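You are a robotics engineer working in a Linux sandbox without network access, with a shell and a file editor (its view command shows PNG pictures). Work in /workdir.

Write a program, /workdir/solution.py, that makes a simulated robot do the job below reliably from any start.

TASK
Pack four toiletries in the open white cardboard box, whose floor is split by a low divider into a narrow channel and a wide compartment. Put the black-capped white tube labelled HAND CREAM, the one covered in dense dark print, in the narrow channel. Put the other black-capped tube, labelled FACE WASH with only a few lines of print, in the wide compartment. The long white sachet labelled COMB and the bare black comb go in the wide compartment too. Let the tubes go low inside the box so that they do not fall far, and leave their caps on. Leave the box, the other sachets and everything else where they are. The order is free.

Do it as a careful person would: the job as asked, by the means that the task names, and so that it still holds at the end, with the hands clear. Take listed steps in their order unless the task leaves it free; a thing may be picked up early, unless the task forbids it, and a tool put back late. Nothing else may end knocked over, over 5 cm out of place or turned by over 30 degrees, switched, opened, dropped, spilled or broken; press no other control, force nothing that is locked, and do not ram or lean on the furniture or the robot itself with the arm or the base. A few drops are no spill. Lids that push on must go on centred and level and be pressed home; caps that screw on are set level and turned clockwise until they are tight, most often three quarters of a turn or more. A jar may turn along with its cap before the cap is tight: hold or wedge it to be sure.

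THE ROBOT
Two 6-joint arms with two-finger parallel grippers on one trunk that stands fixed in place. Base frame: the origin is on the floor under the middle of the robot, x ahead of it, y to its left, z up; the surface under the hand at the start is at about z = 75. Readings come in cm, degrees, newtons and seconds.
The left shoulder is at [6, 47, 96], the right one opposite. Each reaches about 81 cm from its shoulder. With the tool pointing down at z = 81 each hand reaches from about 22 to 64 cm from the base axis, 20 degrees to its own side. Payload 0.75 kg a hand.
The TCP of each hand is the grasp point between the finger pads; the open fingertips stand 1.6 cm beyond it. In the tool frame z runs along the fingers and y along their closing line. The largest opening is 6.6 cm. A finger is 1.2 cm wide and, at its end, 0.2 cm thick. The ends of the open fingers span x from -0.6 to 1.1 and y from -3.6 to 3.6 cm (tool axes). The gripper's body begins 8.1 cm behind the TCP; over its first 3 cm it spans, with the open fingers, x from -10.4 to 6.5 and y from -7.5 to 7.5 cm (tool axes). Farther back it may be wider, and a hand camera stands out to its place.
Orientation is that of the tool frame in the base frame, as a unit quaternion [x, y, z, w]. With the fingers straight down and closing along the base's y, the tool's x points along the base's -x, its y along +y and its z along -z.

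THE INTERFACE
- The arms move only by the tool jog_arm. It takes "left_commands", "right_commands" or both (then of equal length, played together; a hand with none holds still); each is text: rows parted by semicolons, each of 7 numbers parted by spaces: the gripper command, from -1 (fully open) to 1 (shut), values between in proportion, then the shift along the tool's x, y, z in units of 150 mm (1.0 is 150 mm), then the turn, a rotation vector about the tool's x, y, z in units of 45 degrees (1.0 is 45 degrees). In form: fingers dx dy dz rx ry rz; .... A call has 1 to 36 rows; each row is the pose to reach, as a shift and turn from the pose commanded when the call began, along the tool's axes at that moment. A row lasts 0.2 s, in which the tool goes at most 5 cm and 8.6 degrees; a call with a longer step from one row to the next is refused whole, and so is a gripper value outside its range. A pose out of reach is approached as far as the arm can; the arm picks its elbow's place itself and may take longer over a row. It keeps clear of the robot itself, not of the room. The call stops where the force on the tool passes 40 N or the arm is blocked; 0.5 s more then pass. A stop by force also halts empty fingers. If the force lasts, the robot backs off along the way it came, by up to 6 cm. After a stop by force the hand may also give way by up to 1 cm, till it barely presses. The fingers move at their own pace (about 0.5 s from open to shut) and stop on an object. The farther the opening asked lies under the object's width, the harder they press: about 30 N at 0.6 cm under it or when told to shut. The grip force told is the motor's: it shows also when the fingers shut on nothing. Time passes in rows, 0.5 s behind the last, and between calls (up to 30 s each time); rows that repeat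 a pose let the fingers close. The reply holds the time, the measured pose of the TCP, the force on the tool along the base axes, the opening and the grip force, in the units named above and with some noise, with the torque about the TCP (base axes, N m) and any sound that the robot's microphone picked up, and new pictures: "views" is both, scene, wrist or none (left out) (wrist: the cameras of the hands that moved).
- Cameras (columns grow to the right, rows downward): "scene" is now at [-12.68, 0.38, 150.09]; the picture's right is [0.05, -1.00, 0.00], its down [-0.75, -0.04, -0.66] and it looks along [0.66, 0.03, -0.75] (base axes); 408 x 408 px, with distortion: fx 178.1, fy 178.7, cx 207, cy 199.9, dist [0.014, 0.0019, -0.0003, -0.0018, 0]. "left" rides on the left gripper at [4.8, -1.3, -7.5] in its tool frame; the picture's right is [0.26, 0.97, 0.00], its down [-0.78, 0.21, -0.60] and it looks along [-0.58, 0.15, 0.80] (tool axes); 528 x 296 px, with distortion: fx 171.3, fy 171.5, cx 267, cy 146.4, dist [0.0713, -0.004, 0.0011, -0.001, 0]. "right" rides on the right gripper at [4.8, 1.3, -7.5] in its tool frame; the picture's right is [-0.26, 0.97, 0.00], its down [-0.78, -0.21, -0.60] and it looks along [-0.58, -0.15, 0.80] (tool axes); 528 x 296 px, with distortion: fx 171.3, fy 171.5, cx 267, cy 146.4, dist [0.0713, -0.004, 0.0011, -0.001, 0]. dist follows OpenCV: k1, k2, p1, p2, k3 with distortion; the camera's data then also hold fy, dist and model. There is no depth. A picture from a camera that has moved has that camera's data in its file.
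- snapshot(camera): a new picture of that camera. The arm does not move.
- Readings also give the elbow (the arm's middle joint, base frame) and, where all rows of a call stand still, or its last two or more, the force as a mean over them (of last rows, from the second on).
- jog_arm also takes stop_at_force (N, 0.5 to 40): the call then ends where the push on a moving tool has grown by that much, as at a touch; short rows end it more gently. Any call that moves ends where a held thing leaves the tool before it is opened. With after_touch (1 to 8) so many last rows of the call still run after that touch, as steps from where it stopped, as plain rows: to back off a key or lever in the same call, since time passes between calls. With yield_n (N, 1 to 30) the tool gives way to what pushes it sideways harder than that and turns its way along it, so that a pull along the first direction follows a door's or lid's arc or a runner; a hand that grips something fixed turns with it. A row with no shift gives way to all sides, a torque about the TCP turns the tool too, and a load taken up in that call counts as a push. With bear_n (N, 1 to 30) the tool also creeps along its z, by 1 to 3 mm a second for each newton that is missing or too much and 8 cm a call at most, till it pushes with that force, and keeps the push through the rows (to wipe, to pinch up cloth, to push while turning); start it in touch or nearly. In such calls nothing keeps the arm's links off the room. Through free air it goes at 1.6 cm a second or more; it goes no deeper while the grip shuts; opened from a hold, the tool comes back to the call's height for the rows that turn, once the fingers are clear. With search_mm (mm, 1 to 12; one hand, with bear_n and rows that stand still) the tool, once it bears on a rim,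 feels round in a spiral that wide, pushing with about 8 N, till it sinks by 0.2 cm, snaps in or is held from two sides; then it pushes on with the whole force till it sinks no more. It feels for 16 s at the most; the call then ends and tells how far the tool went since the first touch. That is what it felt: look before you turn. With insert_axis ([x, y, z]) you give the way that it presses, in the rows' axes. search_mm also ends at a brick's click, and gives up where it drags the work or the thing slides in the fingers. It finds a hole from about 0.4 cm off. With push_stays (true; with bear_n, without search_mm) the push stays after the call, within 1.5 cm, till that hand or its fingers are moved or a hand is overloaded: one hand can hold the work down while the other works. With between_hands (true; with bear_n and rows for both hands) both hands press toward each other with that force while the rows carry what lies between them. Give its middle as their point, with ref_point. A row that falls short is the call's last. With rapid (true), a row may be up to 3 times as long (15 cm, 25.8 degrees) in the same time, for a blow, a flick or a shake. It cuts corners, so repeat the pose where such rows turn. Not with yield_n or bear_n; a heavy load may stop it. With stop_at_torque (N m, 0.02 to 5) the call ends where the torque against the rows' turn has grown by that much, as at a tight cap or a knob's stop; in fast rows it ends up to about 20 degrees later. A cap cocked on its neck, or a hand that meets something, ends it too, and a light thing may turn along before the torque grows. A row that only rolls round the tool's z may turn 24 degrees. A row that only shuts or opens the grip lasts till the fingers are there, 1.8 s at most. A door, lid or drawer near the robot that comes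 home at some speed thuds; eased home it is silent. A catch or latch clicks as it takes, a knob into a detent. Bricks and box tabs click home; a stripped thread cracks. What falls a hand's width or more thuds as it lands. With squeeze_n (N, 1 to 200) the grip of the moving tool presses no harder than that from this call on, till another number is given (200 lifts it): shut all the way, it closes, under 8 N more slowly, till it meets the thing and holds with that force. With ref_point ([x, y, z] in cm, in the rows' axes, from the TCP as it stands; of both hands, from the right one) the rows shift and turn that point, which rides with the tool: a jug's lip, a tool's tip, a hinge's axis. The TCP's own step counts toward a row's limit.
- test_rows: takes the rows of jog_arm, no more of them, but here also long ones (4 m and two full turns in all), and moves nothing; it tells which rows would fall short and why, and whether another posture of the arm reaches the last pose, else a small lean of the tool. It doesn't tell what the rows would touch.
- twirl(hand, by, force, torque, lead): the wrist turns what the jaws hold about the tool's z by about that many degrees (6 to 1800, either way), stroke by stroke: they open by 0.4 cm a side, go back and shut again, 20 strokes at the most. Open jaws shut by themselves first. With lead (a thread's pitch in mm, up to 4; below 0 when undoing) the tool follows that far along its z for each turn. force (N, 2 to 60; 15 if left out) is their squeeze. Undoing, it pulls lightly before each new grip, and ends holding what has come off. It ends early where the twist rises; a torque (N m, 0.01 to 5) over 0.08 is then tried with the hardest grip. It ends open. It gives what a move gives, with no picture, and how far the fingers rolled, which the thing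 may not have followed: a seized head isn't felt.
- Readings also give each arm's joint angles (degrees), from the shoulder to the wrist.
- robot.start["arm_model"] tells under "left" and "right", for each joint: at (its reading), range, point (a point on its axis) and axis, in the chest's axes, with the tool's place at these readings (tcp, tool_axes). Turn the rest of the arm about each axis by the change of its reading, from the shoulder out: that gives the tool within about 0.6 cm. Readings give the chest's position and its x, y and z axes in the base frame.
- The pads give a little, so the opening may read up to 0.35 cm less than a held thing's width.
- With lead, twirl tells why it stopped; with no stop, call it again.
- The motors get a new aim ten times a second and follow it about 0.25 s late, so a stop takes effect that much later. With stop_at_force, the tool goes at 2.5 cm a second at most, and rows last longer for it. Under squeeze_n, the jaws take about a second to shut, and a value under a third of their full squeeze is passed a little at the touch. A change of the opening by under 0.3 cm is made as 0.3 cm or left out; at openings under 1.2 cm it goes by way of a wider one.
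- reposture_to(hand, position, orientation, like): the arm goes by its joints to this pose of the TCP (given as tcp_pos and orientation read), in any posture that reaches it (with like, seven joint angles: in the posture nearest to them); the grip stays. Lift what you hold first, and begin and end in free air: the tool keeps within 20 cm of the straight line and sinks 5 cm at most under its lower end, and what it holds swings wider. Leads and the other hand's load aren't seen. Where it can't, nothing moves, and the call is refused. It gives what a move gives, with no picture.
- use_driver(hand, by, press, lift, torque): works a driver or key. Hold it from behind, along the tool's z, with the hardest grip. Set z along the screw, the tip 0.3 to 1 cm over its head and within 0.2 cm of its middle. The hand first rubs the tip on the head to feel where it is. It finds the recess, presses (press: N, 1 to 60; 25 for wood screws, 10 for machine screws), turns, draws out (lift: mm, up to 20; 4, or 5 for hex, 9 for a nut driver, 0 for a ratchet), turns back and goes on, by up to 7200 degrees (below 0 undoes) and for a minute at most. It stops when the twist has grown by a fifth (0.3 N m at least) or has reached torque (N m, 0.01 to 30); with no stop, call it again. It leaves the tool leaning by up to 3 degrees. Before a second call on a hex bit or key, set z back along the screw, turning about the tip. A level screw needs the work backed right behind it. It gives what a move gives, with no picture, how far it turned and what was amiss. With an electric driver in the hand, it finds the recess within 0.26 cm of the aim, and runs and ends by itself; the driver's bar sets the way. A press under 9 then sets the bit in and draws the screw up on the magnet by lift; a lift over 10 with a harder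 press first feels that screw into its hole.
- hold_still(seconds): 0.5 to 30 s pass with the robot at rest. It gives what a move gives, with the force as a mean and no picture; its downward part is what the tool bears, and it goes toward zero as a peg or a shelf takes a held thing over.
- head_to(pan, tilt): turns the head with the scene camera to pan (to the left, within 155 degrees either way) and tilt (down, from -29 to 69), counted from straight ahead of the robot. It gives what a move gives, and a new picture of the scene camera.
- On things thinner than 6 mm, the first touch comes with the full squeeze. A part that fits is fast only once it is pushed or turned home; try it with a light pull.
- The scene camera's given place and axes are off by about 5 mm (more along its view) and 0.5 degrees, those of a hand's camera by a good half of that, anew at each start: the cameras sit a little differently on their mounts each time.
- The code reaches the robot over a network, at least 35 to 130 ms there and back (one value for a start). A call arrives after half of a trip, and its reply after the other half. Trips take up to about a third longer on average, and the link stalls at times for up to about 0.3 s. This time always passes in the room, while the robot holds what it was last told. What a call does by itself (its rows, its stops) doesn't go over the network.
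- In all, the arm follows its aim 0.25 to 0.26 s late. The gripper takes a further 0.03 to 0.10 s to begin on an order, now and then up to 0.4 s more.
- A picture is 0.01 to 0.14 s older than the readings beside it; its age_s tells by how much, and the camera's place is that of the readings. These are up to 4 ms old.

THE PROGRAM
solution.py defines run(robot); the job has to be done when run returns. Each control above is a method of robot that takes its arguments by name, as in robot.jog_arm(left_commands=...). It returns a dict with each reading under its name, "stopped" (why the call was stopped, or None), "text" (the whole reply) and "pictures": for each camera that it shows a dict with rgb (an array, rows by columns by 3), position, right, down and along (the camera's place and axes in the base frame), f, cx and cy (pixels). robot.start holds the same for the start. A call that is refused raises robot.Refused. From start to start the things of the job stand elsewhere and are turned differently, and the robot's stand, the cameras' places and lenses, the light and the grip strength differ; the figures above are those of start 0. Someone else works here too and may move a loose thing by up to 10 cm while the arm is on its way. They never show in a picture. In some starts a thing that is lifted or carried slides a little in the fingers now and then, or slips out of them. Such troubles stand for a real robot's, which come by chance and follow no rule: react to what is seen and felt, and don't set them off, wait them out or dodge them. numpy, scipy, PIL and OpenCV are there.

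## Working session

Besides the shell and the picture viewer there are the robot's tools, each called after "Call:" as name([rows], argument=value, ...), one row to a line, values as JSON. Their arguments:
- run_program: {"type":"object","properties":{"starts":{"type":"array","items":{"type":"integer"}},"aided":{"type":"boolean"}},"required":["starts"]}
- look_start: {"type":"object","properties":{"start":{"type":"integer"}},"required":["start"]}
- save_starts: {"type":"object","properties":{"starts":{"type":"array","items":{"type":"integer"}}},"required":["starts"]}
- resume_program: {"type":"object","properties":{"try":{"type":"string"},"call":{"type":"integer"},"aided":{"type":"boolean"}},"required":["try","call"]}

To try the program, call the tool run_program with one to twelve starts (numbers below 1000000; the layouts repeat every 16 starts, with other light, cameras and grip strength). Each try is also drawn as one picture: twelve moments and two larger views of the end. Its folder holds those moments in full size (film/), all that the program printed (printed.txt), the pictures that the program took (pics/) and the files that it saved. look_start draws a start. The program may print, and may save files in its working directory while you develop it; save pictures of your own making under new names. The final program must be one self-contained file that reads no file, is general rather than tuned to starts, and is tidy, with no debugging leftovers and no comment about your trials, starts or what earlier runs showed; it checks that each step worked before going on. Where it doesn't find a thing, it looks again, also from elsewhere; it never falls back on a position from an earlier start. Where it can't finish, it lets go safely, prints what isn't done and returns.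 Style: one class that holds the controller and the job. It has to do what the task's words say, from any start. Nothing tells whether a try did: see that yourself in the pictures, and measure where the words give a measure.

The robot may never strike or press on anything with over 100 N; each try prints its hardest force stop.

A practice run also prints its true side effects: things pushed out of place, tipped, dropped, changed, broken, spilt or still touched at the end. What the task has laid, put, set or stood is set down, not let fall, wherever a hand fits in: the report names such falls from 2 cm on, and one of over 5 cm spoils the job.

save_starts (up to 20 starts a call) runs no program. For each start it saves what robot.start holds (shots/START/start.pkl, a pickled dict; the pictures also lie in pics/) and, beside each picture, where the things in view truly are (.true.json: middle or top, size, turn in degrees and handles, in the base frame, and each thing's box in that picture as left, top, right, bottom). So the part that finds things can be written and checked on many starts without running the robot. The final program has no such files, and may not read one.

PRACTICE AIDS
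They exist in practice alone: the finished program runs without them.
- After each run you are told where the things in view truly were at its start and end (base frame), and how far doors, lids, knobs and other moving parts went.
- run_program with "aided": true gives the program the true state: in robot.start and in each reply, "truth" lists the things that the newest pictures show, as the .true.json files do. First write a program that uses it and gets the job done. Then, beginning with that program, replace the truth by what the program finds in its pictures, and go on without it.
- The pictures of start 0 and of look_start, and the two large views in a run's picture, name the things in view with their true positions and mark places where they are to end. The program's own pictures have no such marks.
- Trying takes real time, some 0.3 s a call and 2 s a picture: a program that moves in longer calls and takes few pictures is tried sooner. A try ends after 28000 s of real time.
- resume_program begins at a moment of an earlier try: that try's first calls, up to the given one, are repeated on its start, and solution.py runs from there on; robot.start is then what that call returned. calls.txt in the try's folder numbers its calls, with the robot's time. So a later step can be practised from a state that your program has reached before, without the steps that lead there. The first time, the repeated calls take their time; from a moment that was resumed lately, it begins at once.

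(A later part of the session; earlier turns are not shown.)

View /workdir/pics/m.png

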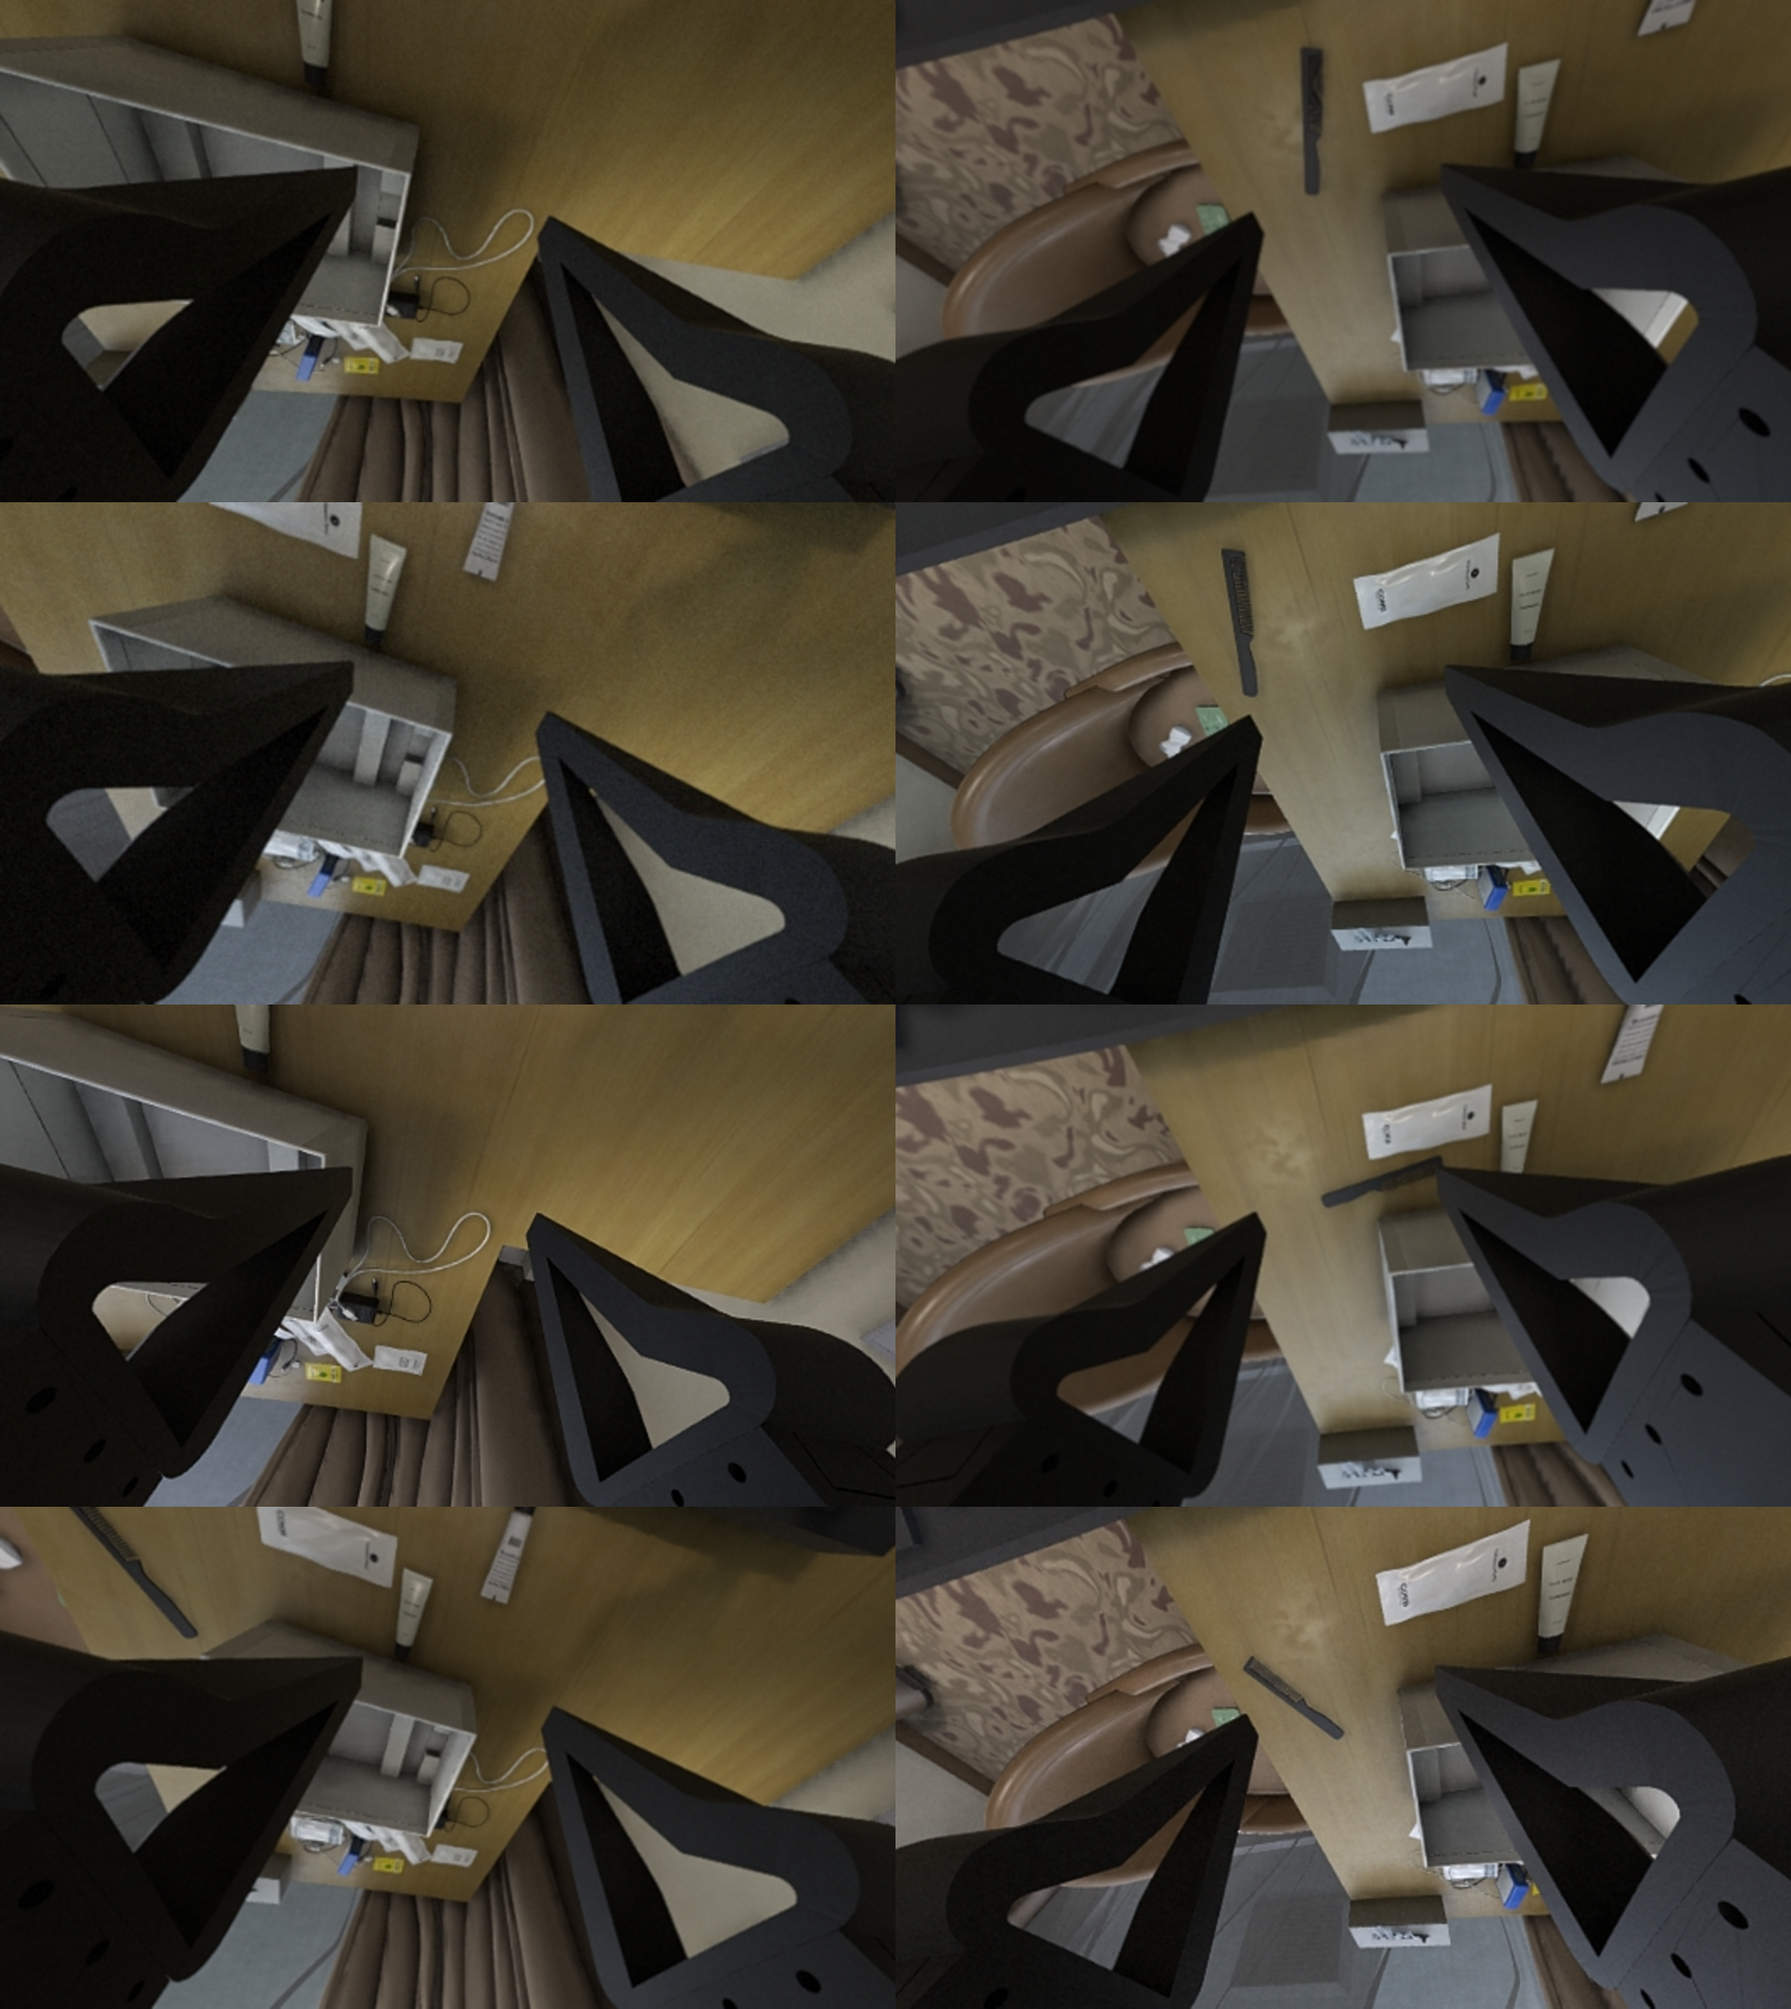

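```bash
mkdir -p /workdir/dev && cd /workdir && cat > dev/base.py <<'EOF'
import numpy as np, pickle, cv2
from scipy.spatial.transform import Rotation as Rot

DOWN = np.array([[-1.,0,0],[0,1,0],[0,0,-1]])
def rz(a): return Rot.from_euler('z',a,degrees=True).as_matrix()
def rv(v): return Rot.from_rotvec(np.asarray(v,float),degrees=True).as_matrix()

class Ctl:
    def __init__(s, robot):
        s.r=robot; s.last=robot.start; s.log=[('start',robot.start)]
        s.cmd={h:s.pose(h) for h in ('left','right')}
        s.grip={'left':-1,'right':-1}
    def pose(s,h):
        return np.array(s.last[h+'_tcp_pos'],float), Rot.from_quat(s.last[h+'_orientation']).as_matrix()
    def call(s,name,**k):
        s.last=getattr(s.r,name)(**k); s.log.append((name,k,s.last)); return s.last
    def rows(s,h,p,R,n,g):
        p0,R0=s.cmd[h]
        d=R0.T@(np.asarray(p,float)-p0); w=Rot.from_matrix(R0.T@R).as_rotvec(degrees=True)
        return ';'.join(' '.join('%.5f'%v for v in [g,*(d*i/n/15),*(w*i/n/45)]) for i in range(1,n+1))
    def move(s,goals,step=3.0,**k):
        n=1
        for h,(p,R) in goals.items():
            p0,R0=s.cmd[h]
            n=max(n,int(np.ceil(np.linalg.norm(np.asarray(p)-p0)/step)),int(np.ceil(np.degrees(Rot.from_matrix(R0.T@R).magnitude())/7)))
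        a={h+'_commands':s.rows(h,p,R,n,s.grip[h]) for h,(p,R) in goals.items()}
        r=s.call('jog_arm',**a,**k)
        for h,(p,R) in goals.items():
            s.cmd[h]=(np.asarray(p,float),R)
            pm,Rm=s.pose(h)
            print(h,'goal',np.round(p,2),'err',np.round(pm-p,2),'rot',np.round(Rot.from_matrix(Rm@R.T).as_rotvec(degrees=True),1),'F',r[h+'_force'],'q',r[h+'_joint angles'],'gap',r[h+'_finger_gap'],r['stopped'])
        return r
    def save(s): pickle.dump(s.log,open('log.pkl','wb'))
EOF
cat dev/base.py > solution.py; cat >> solution.py <<'EOF'

def run(robot):
    c=Ctl(robot)
    try:
        c.move({'left':([30,42,110],DOWN),'right':([30,-42,110],DOWN)},views='both')
        print(c.last['text'])
        c.call('head_to',pan=5,tilt=45); print(c.last['text'])
        c.move({'left':([45,20,103],DOWN)},views='both')
        c.move({'left':([54,16,103],DOWN)},views='both')
        c.move({'left':([58,22,103],DOWN)},views='both')
        c.move({'left':([52,14,97],DOWN)},views='both')
        c.move({'left':([54,16,100],rz(-90)@DOWN)},views='both')
        c.move({'left':([54,22,98],rz(-90)@DOWN)},views='both')
        c.move({'left':([30,10,110],rz(-90)@DOWN)},views='both')
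        c.move({'left':([30,42,110],DOWN)})
        c.move({'right':([50,-8,103],DOWN)},views='both')
        c.move({'right':([50,-8,100],rz(90)@DOWN)},views='both')
        c.move({'right':([52,0,100],rv([20,0,0])@rz(90)@DOWN)},views='both')
    finally:
        c.save()
EOF
```

```text
(no output)
```

Call:
run_program(starts=[0], aided=true)

```text
start 0: the program ran to its end; ended at 28 s after 13 calls; force stops 0; side effects: none; picture: runs/002_start0/film.png
truly, at the start (base frame, cm): hand cream tube middle [27.0, 20.0, 75.9], turned -90.0 degrees; narrow box compartment top [56.7, 14.9, 75.3], turned -93.0 degrees; face wash tube middle [37.0, 9.1, 75.9], turned -92.0 degrees; wide box compartment top [56.1, 1.8, 75.3], turned -93.0 degrees; comb sachet middle [32.0, -2.0, 75.5], turned 0.0 degrees; comb middle [36.9, -24.6, 75.2], turned -7.0 degrees; tube cap middle [21.8, 20.0, 76.3], turned -90.0 degrees; tube cap middle [42.2, 8.9, 76.3], turned -92.0 degrees; white box middle [56.2, 5.0, 82.5], turned -93.0 degrees
truly, at the end (base frame, cm): hand cream tube middle [27.0, 20.0, 75.9], turned -90.0 degrees; narrow box compartment top [56.7, 14.9, 75.3], turned -93.0 degrees; face wash tube middle [37.0, 9.1, 75.9], turned -92.0 degrees; wide box compartment top [56.1, 1.8, 75.3], turned -93.0 degrees; comb sachet middle [32.0, -2.0, 75.5], turned 0.0 degrees; comb middle [36.9, -24.6, 75.2], turned -7.0 degrees; white box middle [56.2, 5.0, 82.5], turned -93.0 degrees; tube cap middle [42.2, 8.9, 76.3], turned -92.0 degrees; cotton bud sachet middle [78.3, -8.1, 76.2], turned -34.0 degrees; tube cap middle [21.8, 20.0, 76.3], turned -90.0 degrees; battery lead plug middle [79.6, -9.7, 75.5], turned -156.0 degrees;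 bluish dental kit sachet middle [82.2, 3.8, 78.9], turned -38.0 degrees; battery pack middle [81.8, 5.8, 76.4], turned -46.0 degrees; thick USB cable middle [67.0, 26.6, 75.9]
out the tool's z of: [160.0, -180.0]
chest position: [0.01, -0.0, 96.0]
chest axes: [[1.0, 0.0, 0.0], [0.0, 1.0, 0.0], [0.0, 0.0, 1.0]]
head pan, tilt: [2.7, 49.0]
time_s: 3.9
left_tcp_pos: [30.03, 42.15, 109.62]
left_orientation: [-0.003, 1.0, -0.002, -0.008]
left_force: [9.9, -3.3, 6.6]
left_ft_torque: [0.16, 0.3, 0.08]
left_finger_gap: 6.61
left_grasp_force: 0.1
left_joint angles: [11.1, -20.7, 0.0, 104.1, 0.4, 97.4, 11.3]
left_elbow: [1.1, 47.99, 126.2]
right_tcp_pos: [30.24, -42.0, 109.8]
right_orientation: [0.0, 1.0, 0.005, -0.004]
right_force: [11.9, 2.9, 5.0]
right_ft_torque: [-0.04, -0.39, -0.06]
right_finger_gap: 6.61
right_grasp_force: 0.2
right_joint angles: [11.0, -20.4, 0.0, 103.6, 0.8, 97.3, 11.1]
right_elbow: [1.19, -47.88, 126.19]
chest position: [0.01, -0.0, 96.0]
chest axes: [[1.0, 0.0, 0.0], [0.0, 1.0, 0.0], [0.0, 0.0, 1.0]]
head pan, tilt: [5.0, 45.0]
left goal [ 45  20 103] err [-0.3   0.19  0.04] rot [-0.2  0.2  0.2] F [-14.6, 10.1, -6.9] q [34.6, 22.9, 0.0, 63.9, 0.3, 93.3, 34.7] gap 6.61 None
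left goal [ 54  16 103] err [-2.85  1.07  0.02] rot [-0.2  0.2  0.2] F [-9.8, 5.3, -3.3] q [33.4, 50.5, 0.0, 14.9, 0.3, 114.8, 33.7] gap 6.61 None
left goal [ 58  22 103] err [-4.26 -0.88 -0.72] rot [0.  0.8 0. ] F [2.6, -1.4, 0.9] q [28.3, 52.2, 0.0, 13.0, 0.4, 115.6, 28.5] gap 6.61 None
left goal [52 14 97] err [-4.1  -0.58 -1.83] rot [ 1.1  1.7 -0.1] F [22.9, -19.1, 3.3] q [38.7, 41.7, 0.0, 46.9, 0.2, 93.4, 38.5] gap 6.61 None
left goal [ 54  16 100] err [-4.31 -0.7   0.07] rot [-0.1  0.4  0.3] F [-22.6, 15.6, -8.4] q [35.9, 42.6, 0.0, 36.0, 0.2, 101.8, -53.8] gap 6.61 None
left goal [54 22 98] err [-4.36 -0.79 -1.68] rot [0.6 1.8 0.2] F [20.3, -12.6, 1.7] q [30.5, 33.2, 0.0, 59.8, 0.3, 88.9, -59.5] gap 6.61 None
left goal [ 30  10 110] err [-4.02 -0.93 -1.42] rot [ 1.3  0.6 -0. ] F [-0.7, 1.5, -7.3] q [62.2, 15.8, 0.0, 64.1, 0.0, 101.7, -27.8] gap 6.61 None
left goal [ 30  42 110] err [-4.12 -0.77 -0.38] rot [-0.5  0.2 -0.3] F [9.7, -2.8, 6.6] q [15.7, -28.2, 0.0, 109.9, 0.6, 98.4, 15.4] gap 6.61 None
right goal [ 50  -8 103] err [-2.76 -4.76  0.98] rot [0.2 0.6 0.1] F [-5.8, -5.2, -0.9] q [39.5, 50.2, 0.0, 13.4, 0.6, 116.8, 39.6] gap 6.61 None
right goal [ 50  -8 100] err [-2.49 -4.53 -0.6 ] rot [-0.8  1.6 -0.6] F [29.1, 23.6, 9.5] q [39.6, 44.0, 0.0, 34.6, 0.4, 103.1, -49.7] gap 6.61 None
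right goal [ 52   0 100] err [-3.13 -5.59  0.9 ] rot [-2.1  0.4  0.3] F [-11.0, -9.1, -1.2] q [39.4, 53.5, 0.0, 15.2, 14.2, 99.7, -47.1] gap 6.61 None
```

```bash
cd /workdir; ls -R runs/002_start0 | head -120; cat runs/002_start0/printed.txt | head -60; cat runs/002_start0/calls.txt | cut -c1-200
```

```text
runs/002_start0:
calls.txt
film
film.png
log.pkl
pics
printed.txt
solution.py

runs/002_start0/film:
00_0s.png
01_3s.png
02_4s.png
03_8s.png
04_9s.png
05_10s.png
06_13s.png
07_14s.png
08_17s.png
09_27s.png
10_28s.png
11_28s.png

runs/002_start0/pics:
000_left.json
000_left.png
000_right.json
000_right.png
000_scene.json
000_scene.png
001_left.json
001_left.png
001_right.json
001_right.png
001_scene.json
001_scene.png
002_scene.json
002_scene.png
003_left.json
003_left.png
003_scene.json
003_scene.png
004_left.json
004_left.png
004_scene.json
004_scene.png
005_left.json
005_left.png
005_scene.json
005_scene.png
006_left.json
006_left.png
006_scene.json
006_scene.png
007_left.json
007_left.png
007_scene.json
007_scene.png
008_left.json
008_left.png
008_scene.json
008_scene.png
009_left.json
009_left.png
009_scene.json
009_scene.png
011_right.json
011_right.png
011_scene.json
011_scene.png
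012_right.json
012_right.png
012_scene.json
012_scene.png
013_right.json
013_right.png
013_scene.json
013_scene.png
left goal [ 30  42 110] err [ 0.03  0.06 -0.37] rot [-0.2  0.8  0.2] F [9.3, -2.2, 6.4] q [11.3, -20.6, 0.0, 104.1, 0.4, 97.4, 11.4] gap 6.61 None
right goal [ 30 -42 110] err [ 0.21  0.1  -0.24] rot [0.3 0.5 0.2] F [13.1, 4.1, 7.5] q [11.5, -20.4, 0.0, 103.6, 0.5, 97.2, 11.3] gap 6.61 None
time_s: 2.8
left_tcp_pos: [30.03, 42.06, 109.63]
left_orientation: [-0.002, 1.0, -0.002, -0.007]
left_force: [9.3, -2.2, 6.4]
left_ft_torque: [0.12, 0.21, 0.04]
left_finger_gap: 6.61
left_grasp_force: 0.0
left_joint angles: [11.3, -20.6, 0.0, 104.1, 0.4, 97.4, 11.4]
left_elbow: [1.1, 47.99, 126.2]
right_tcp_pos: [30.21, -41.9, 109.76]
right_orientation: [-0.002, 1.0, 0.003, -0.004]
right_force: [13.1, 4.1, 7.5]
right_ft_torque: [0.0, -0.4, -0.01]
right_finger_gap: 6.61
right_grasp_force: 0.1
right_joint angles: [11.5, -20.4, 0.0, 103.6, 0.5, 97.2, 11.3]
right_elbow: [1.2, -48.0, 126.19]
left joints allow a turn about the tool's z of: [180.0, -160.0]
right joints allow a turn about the tool's z of: [160.0, -180.0]
chest position: [0.01, -0.0, 96.0]
chest axes: [[1.0, 0.0, 0.0], [0.0, 1.0, 0.0], [0.0, 0.0, 1.0]]
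head pan, tilt: [2.7, 49.0]
time_s: 3.9
left_tcp_pos: [30.03, 42.15, 109.62]
left_orientation: [-0.003, 1.0, -0.002, -0.008]
left_force: [9.9, -3.3, 6.6]
left_ft_torque: [0.16, 0.3, 0.08]
left_finger_gap: 6.61
left_grasp_force: 0.1
left_joint angles: [11.1, -20.7, 0.0, 104.1, 0.4, 97.4, 11.3]
left_elbow: [1.1, 47.99, 126.2]
right_tcp_pos: [30.24, -42.0, 109.8]
right_orientation: [0.0, 1.0, 0.005, -0.004]
right_force: [11.9, 2.9, 5.0]
right_ft_torque: [-0.04, -0.39, -0.06]
right_finger_gap: 6.61
right_grasp_force: 0.2
right_joint angles: [11.0, -20.4, 0.0, 103.6, 0.8, 97.3, 11.1]
right_elbow: [1.19, -47.88, 126.19]
chest position: [0.01, -0.0, 96.0]
chest axes: [[1.0, 0.0, 0.0], [0.0, 1.0, 0.0], [0.0, 0.0, 1.0]]
head pan, tilt: [5.0, 45.0]
left goal [ 45  20 103] err [-0.3   0.19  0.04] rot [-0.2  0.2  0.2] F [-14.6, 10.1, -6.9] q [34.6, 22.9, 0.0, 63.9, 0.3, 93.3, 34.7] gap 6.61 None
left goal [ 54  16 103] err [-2.85  1.07  0.02] rot [-0.2  0.2  0.2] F [-9.8, 5.3, -3.3] q [33.4, 50.5, 0.0, 14.9, 0.3, 114.8, 33.7] gap 6.61 None
left goal [ 58  22 103] err [-4.26 -0.88 -0.72] rot [0.  0.8 0. ] F [2.6, -1.4, 0.9] q [28.3, 52.2, 0.0, 13.0, 0.4, 115.6, 28.5] gap 6.61 None
left goal [52 14 97] err [-4.1  -0.58 -1.83] rot [ 1.1  1.7 -0.1] F [22.9, -19.1, 3.3] q [38.7, 41.7, 0.0, 46.9, 0.2, 93.4, 38.5] gap 6.61 None
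left goal [ 54  16 100] err [-4.31 -0.7   0.07] rot [-0.1  0.4  0.3] F [-22.6, 15.6, -8.4] q [35.9, 42.6, 0.0, 36.0, 0.2, 101.8, -53.8] gap 6.61 None
left goal [54 22 98] err [-4.36 -0.79 -1.68] rot [0.6 1.8 0.2] F [20.3, -12.6, 1.7] q [30.5, 33.2, 0.0, 59.8, 0.3, 88.9, -59.5] gap 6.61 None
left goal [ 30  10 110] err [-4.02 -0.93 -1.42] rot [ 1.3  0.6 -0. ] F [-0.7, 1.5, -7.3] q [62.2, 15.8, 0.0, 64.1, 0.0, 101.7, -27.8] gap 6.61 None
left goal [ 30  42 110] err [-4.12 -0.77 -0.38] rot [-0.5  0.2 -0.3] F [9.7, -2.8, 6.6] q [15.7, -28.2, 0.0, 109.9, 0.6, 98.4, 15.4] gap 6.61 None
right goal [ 50  -8 103] err [-2.76 -4.76  0.98] rot [0.2 0.6 0.1] F [-5.8, -5.2, -0.9] q [39.5, 50.2, 0.0, 13.4, 0.6, 116.8, 39.6] gap 6.61 None
right goal [ 50  -8 100] err [-2.49 -4.53 -0.6 ] rot [-0.8  1.6 -0.6] F [29.1, 23.6, 9.5] q [39.6, 44.0, 0.0, 34.6, 0.4, 103.1, -49.7] gap 6.61 None
right goal [ 52   0 100] err [-3.13 -5.59  0.9 ] rot [-2.1  0.4  0.3] F [-11.0, -9.1, -1.2] q [39.4, 53.5, 0.0, 15.2, 14.2, 99.7, -47.1] gap 6.61 None
1 2.8 s jog_arm
2 3.9 s head_to
3 6.4 s jog_arm
4 7.6 s jog_arm
5 8.8 s jog_arm
6 10.1 s jog_arm
7 13.3 s jog_arm
8 14.4 s jog_arm
9 17.0 s jog_arm
10 20.2 s jog_arm
11 23.4 s jog_arm
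12 26.5 s jog_arm
13 27.7 s jog_arm
```

View /workdir/runs/002_start0/film.png

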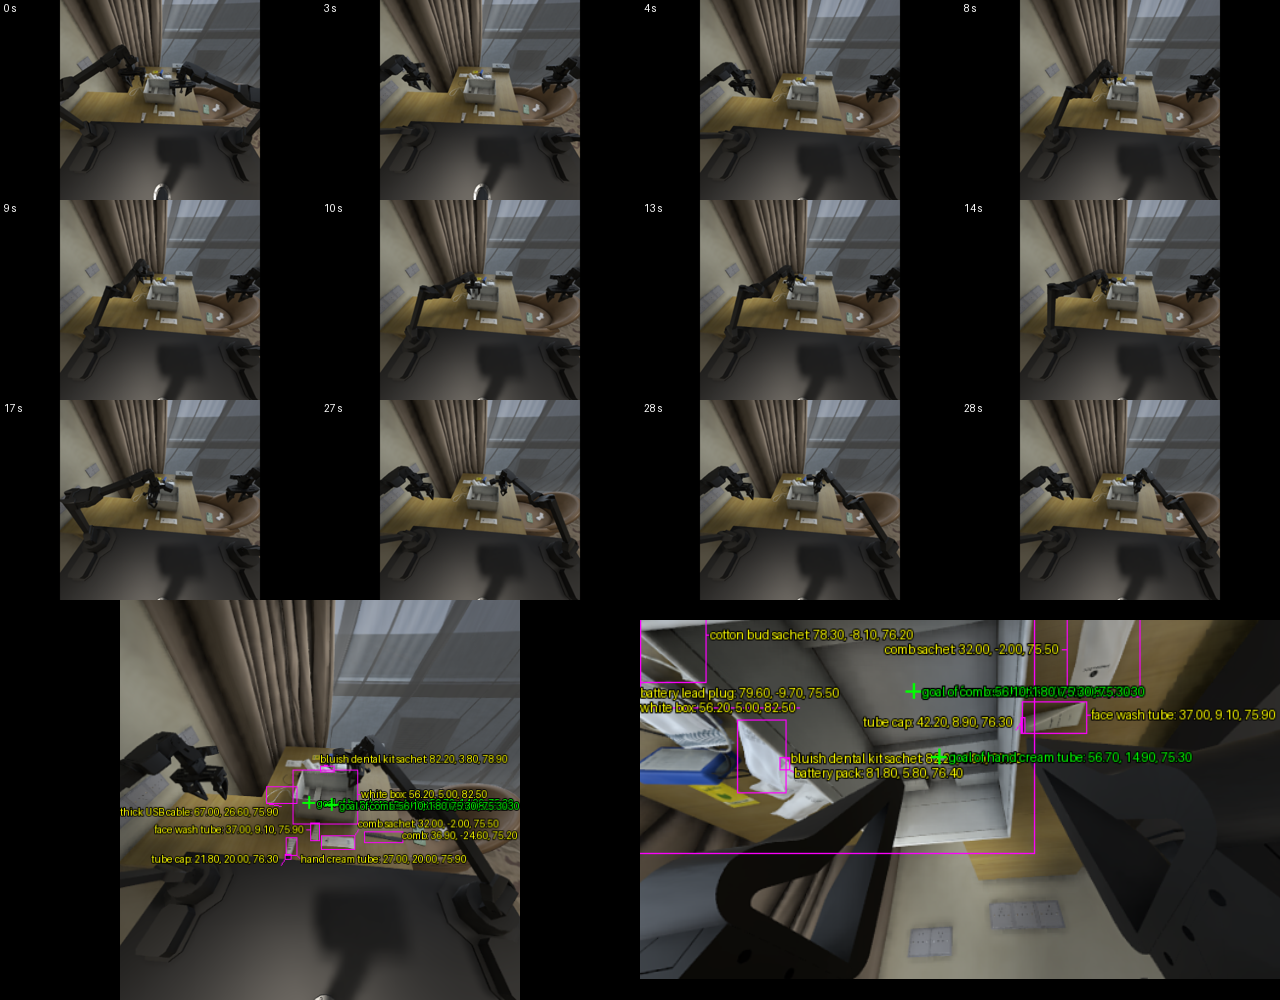

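```bash
cd /workdir; cat > dev/mont.py <<'EOF'
import sys,cv2,numpy as np
# usage: mont.py out scale cols files...
out,sc,cols=sys.argv[1],float(sys.argv[2]),int(sys.argv[3])
ims=[]
for f in sys.argv[4:]:
    crop=None
    if '@' in f:
        f,c=f.split('@'); crop=[int(v) for v in c.split(',')]
    im=cv2.imread(f)
    if crop: im=im[crop[1]:crop[3],crop[0]:crop[2]]
    im=(255*(im/255.)**0.75).astype(np.uint8)
    im=cv2.resize(im,None,fx=sc,fy=sc,interpolation=cv2.INTER_CUBIC)
    cv2.putText(im,'/'.join(f.split('/')[-3::2]),(4,14),0,0.5,(0,255,255),1)
    ims.append(im)
H=max(i.shape[0] for i in ims);W=max(i.shape[1] for i in ims)
ims=[cv2.copyMakeBorder(i,0,H-i.shape[0],0,W-i.shape[1],0) for i in ims]
while len(ims)%cols: ims.append(np.zeros_like(ims[0]))
cv2.imwrite(out,np.vstack([np.hstack(ims[i:i+cols]) for i in range(0,len(ims),cols)]))
EOF
P=runs/002_start0/pics; python3 dev/mont.py pics/m.png 1.8 2 $P/004_left.png $P/005_left.png $P/006_left.png $P/007_left.png $P/008_left.png $P/013_right.png;  python3 dev/mont.py pics/m2.png 4 2 $P/002_scene.png@130,130,300,280 $P/009_scene.png@100,110,270,260 $P/012_scene.png@170,120,340,270 $P/002_scene.png@0,100,170,250
```

```text
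(no output)
```

View /workdir/pics/m.png

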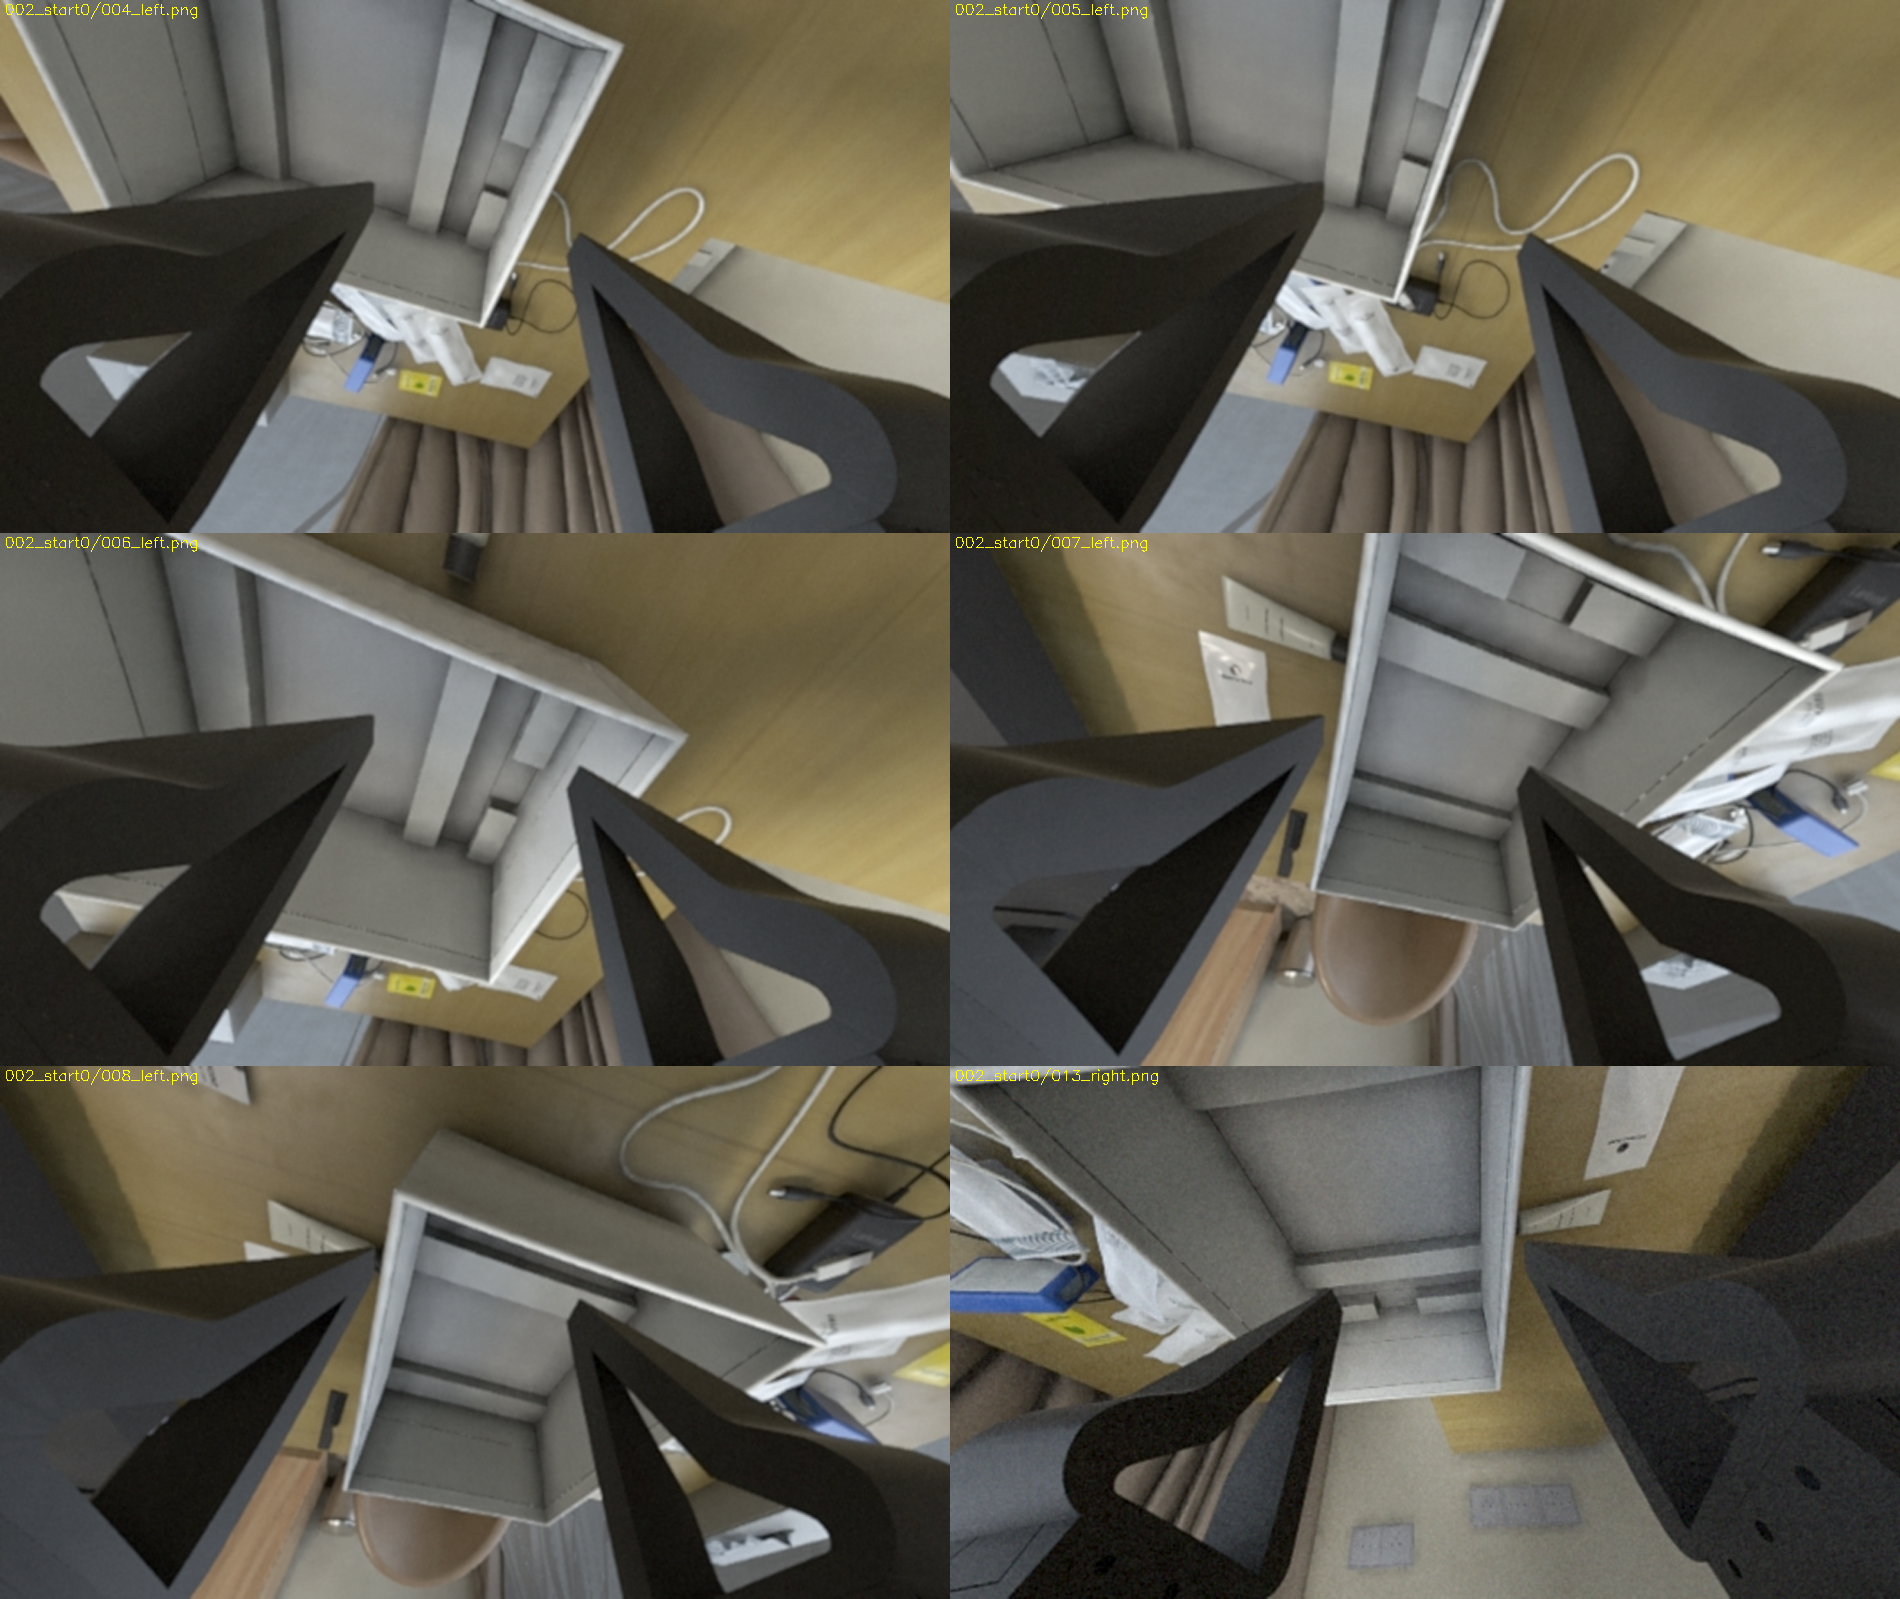

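View /workdir/pics/m2.png

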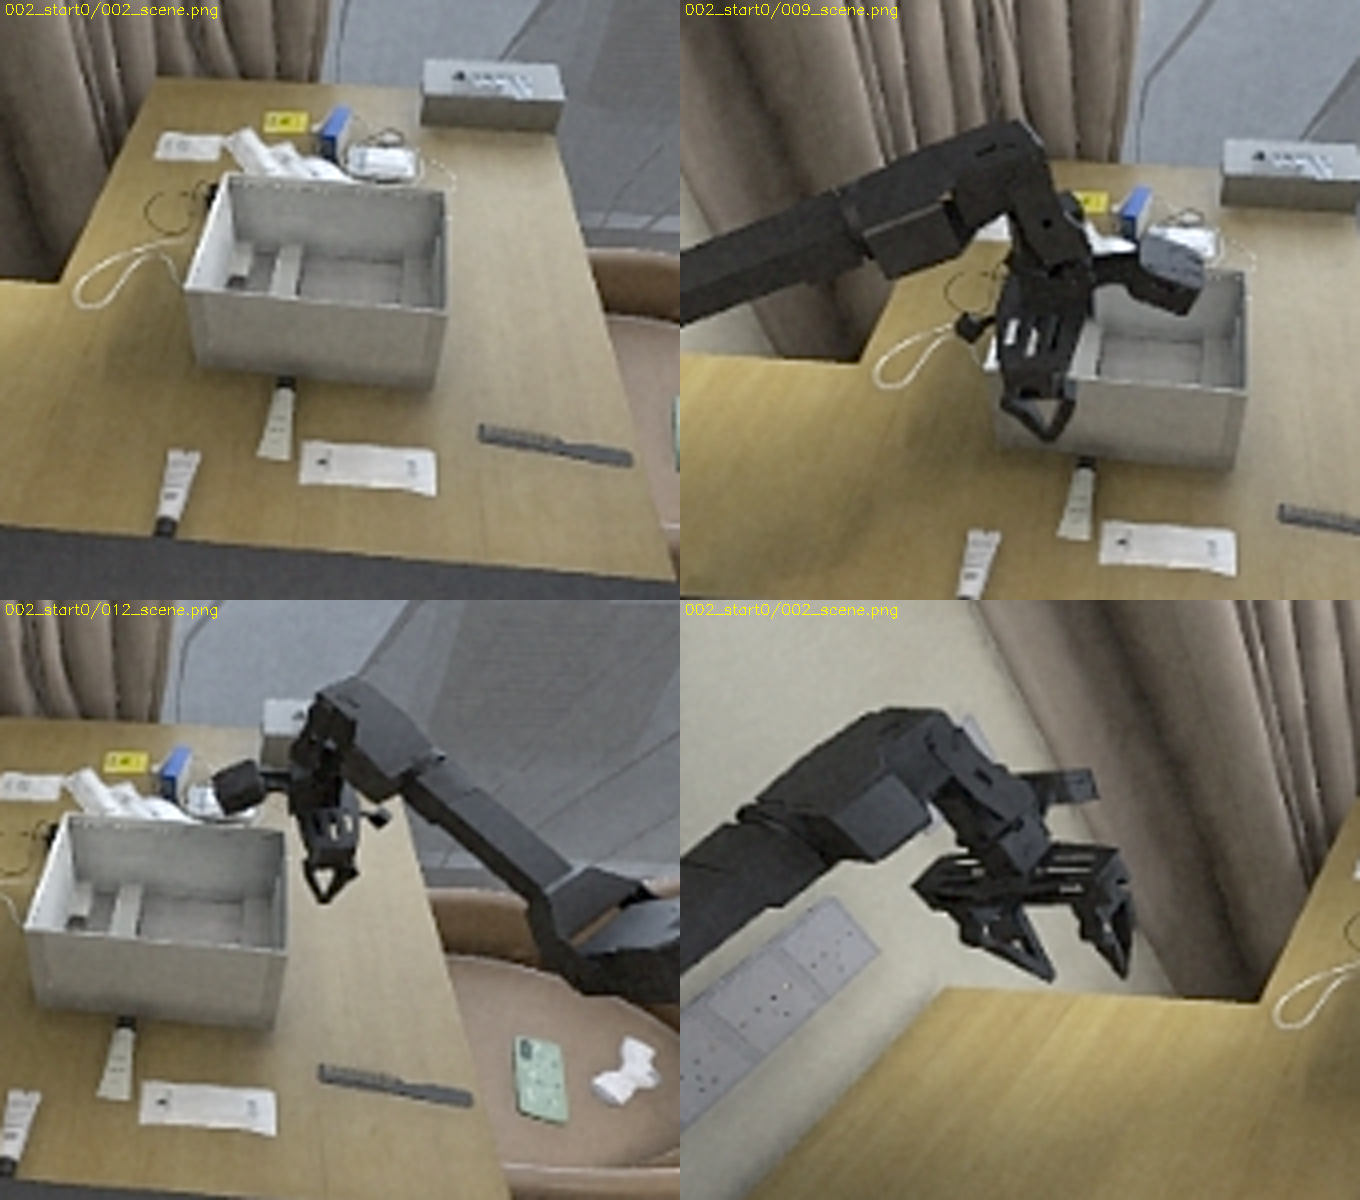

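```bash
cd /workdir; cat dev/base.py > solution.py; cat >> solution.py <<'EOF'

def run(robot):
    c=Ctl(robot)
    try:
        c.move({'left':([30,42,110],DOWN),'right':([30,-42,110],DOWN)},views='both')
        for g in (-1,-0.5,0,0.5,1,-1):
            c.grip={'left':g,'right':g}
            c.move({'left':c.cmd['left'],'right':c.cmd['right']})
            c.call('hold_still',seconds=0.6)
            c.call('snapshot',camera='left'); c.call('snapshot',camera='right')
        # tool pointing to -y, in front of the head
        H=rv([-90,0,0])@DOWN
        c.move({'left':([25,20,125],rv([-45,0,0])@DOWN)})
        c.move({'left':([14,-5,138],H)})
        c.call('head_to',pan=0,tilt=24)
        for a in (-30,-60,-90,-120,-150,-90,0,30,66,90,120,156):
            c.move({'left':([14,-5,138],H@rz(a))},views='scene')
        c.grip['left']=0.3
        for a in (156,66,-24):
            c.move({'left':([14,-5,138],H@rz(a))})
            c.call('hold_still',seconds=0.6)
            c.call('snapshot',camera='scene')
    finally:
        c.save()
EOF
```

```text
(no output)
```

Call:
run_program(starts=[8], aided=true)

```text
start 8: the program ran to its end; ended at 58 s after 49 calls; force stops 0; side effects: none; picture: runs/003_start8/film.png
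truly, at the start (base frame, cm): hand cream tube middle [27.0, 25.0, 75.9], turned -90.0 degrees; face wash tube middle [37.0, 14.1, 75.9], turned -92.0 degrees; comb sachet middle [32.0, 3.0, 75.5], turned 0.0 degrees; comb middle [43.9, -14.4, 75.2], turned -109.0 degrees; tube cap middle [21.8, 25.0, 76.3], turned -90.0 degrees; tube cap middle [42.2, 13.9, 76.3], turned -92.0 degrees; white box middle [56.2, 10.0, 82.5], turned -93.0 degrees
truly, at the end (base frame, cm): hand cream tube middle [27.0, 25.0, 75.9], turned -90.0 degrees; face wash tube middle [37.0, 14.1, 75.9], turned -92.0 degrees; comb sachet middle [32.0, 3.0, 75.5], turned 0.0 degrees; comb middle [43.9, -14.4, 75.2], turned -109.0 degrees
4  0.01] rot [ 0.3 -0.1  0.1] F [-8.1, 6.7, -13.1] q [33.2, -19.8, 0.0, 84.2, 36.0, 87.6, 41.0] gap 6.59 None
left goal [ 14  -5 138] err [-0.36  0.24 -0.33] rot [ 0.8 -0.5 -0. ] F [-2.9, 15.2, -13.5] q [76.5, -1.6, 0.0, 68.5, 30.8, 27.4, 61.4] gap 6.59 None
left goal [ 14  -5 138] err [-0.47  0.14 -0.05] rot [ 0.2 -0.8 -0.1] F [-4.2, 8.8, -8.4] q [76.6, -1.3, 0.0, 67.9, 31.0, 27.1, 91.0] gap 6.59 None
left goal [ 14  -5 138] err [-0.43  0.14  0.06] rot [ 0.1 -1.2 -0.2] F [-0.8, 1.4, 0.9] q [76.5, -1.3, 0.0, 67.9, 31.5, 26.9, 120.1] gap 6.59 None
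left goal [ 14  -5 138] err [-0.35  0.16 -0.08] rot [ 0.3 -0.9 -0.1] F [-1.3, 8.1, -7.0] q [76.5, -1.3, 0.0, 67.9, 31.0, 27.2, 150.8] gap 6.59 None
left goal [ 14  -5 138] err [-0.38  0.07 -0.1 ] rot [-0.3 -4.2 -0.5] F [1.8, -6.4, 9.7] q [76.3, -1.3, 0.0, 68.4, 33.6, 26.5, 175.1] gap 6.59 None
left goal [ 14  -5 138] err [-0.15  0.15 -0.04] rot [ -1.  -31.3  -0.9] F [0.8, -7.3, 8.1] q [75.5, -1.3, 0.0, 68.6, 36.9, 26.6, 175.1] gap 6.59 None
left goal [ 14  -5 138] err [ 0.    0.01 -0.5 ] rot [ -0.5 -30.6  -0.8] F [-0.4, -2.1, 1.2] q [75.5, -1.3, 0.0, 69.3, 36.8, 26.3, 115.7] gap 6.59 None
left goal [ 14  -5 138] err [-0.01  0.03 -0.59] rot [ -0.2 -30.3  -0.8] F [2.4, -1.7, 3.6] q [75.5, -1.3, 0.0, 69.3, 36.4, 26.6, 26.3] gap 6.59 None
left goal [ 14  -5 138] err [-0.09  0.   -0.55] rot [ -0.4 -30.8  -1. ] F [-3.2, 5.6, -6.6] q [75.5, -1.3, 0.0, 69.3, 37.0, 26.7, -4.7] gap 6.59 None
left goal [ 14  -5 138] err [ 0.    0.01 -0.53] rot [ -0.5 -30.5  -0.8] F [-3.3, 3.5, -5.1] q [75.5, -1.3, 0.0, 69.3, 36.5, 26.4, -40.0] gap 6.59 None
left goal [ 14  -5 138] err [ 0.02  0.01 -0.51] rot [ -0.5 -30.6  -0.8] F [1.5, -4.3, 6.0] q [75.5, -1.3, 0.0, 69.3, 36.4, 26.4, -64.0] gap 6.59 None
left goal [ 14  -5 138] err [ 0.    0.01 -0.54] rot [ -0.4 -30.9  -0.8] F [0.2, -1.9, 2.5] q [75.5, -1.3, 0.0, 69.3, 36.4, 26.5, -94.4] gap 6.59 None
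left goal [ 14  -5 138] err [-0.02  0.03 -0.45] rot [ -0.7 -30.5  -0.7] F [3.6, -6.5, 9.1] q [75.5, -1.3, 0.0, 69.3, 36.9, 26.3, -130.4] gap 6.59 None
left goal [ 14  -5 138] err [ 0.01  0.03 -0.46] rot [ -0.7 -30.9  -0.8] F [1.3, -3.4, 4.7] q [75.5, -1.3, 0.0, 69.3, 36.7, 26.2, -130.5] gap 2.29 None
left goal [ 14  -5 138] err [ 0.03  0.   -0.55] rot [ -0.4 -31.3  -0.6] F [2.7, -1.7, 2.3] q [75.5, -1.3, 0.0, 69.3, 36.2, 26.4, -40.5] gap 2.29 None
left goal [ 14  -5 138] err [-0.09 -0.01 -0.51] rot [ -0.6 -31.2  -0.8] F [-0.2, 0.8, 0.1] q [75.6, -1.3, 0.0, 69.3, 36.6, 26.4, 49.2] gap 2.29 None
```

```bash
cd /workdir; P=runs/003_start8/pics; ls $P | grep png | tr '\n' ' '; python3 dev/mont.py pics/m.png 1.2 4 $(ls $P/*scene.png | tail -16)
```

```text
000_left.png 000_right.png 000_scene.png 001_left.png 001_right.png 001_scene.png 004_left.png 005_right.png 008_left.png 009_right.png 013_left.png 014_right.png 017_left.png 018_right.png 022_left.png 023_right.png 026_left.png 027_right.png 031_scene.png 032_scene.png 033_scene.png 034_scene.png 035_scene.png 036_scene.png 037_scene.png 038_scene.png 039_scene.png 040_scene.png 041_scene.png 042_scene.png 043_scene.png 046_scene.png 049_scene.png 052_scene.png 
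```

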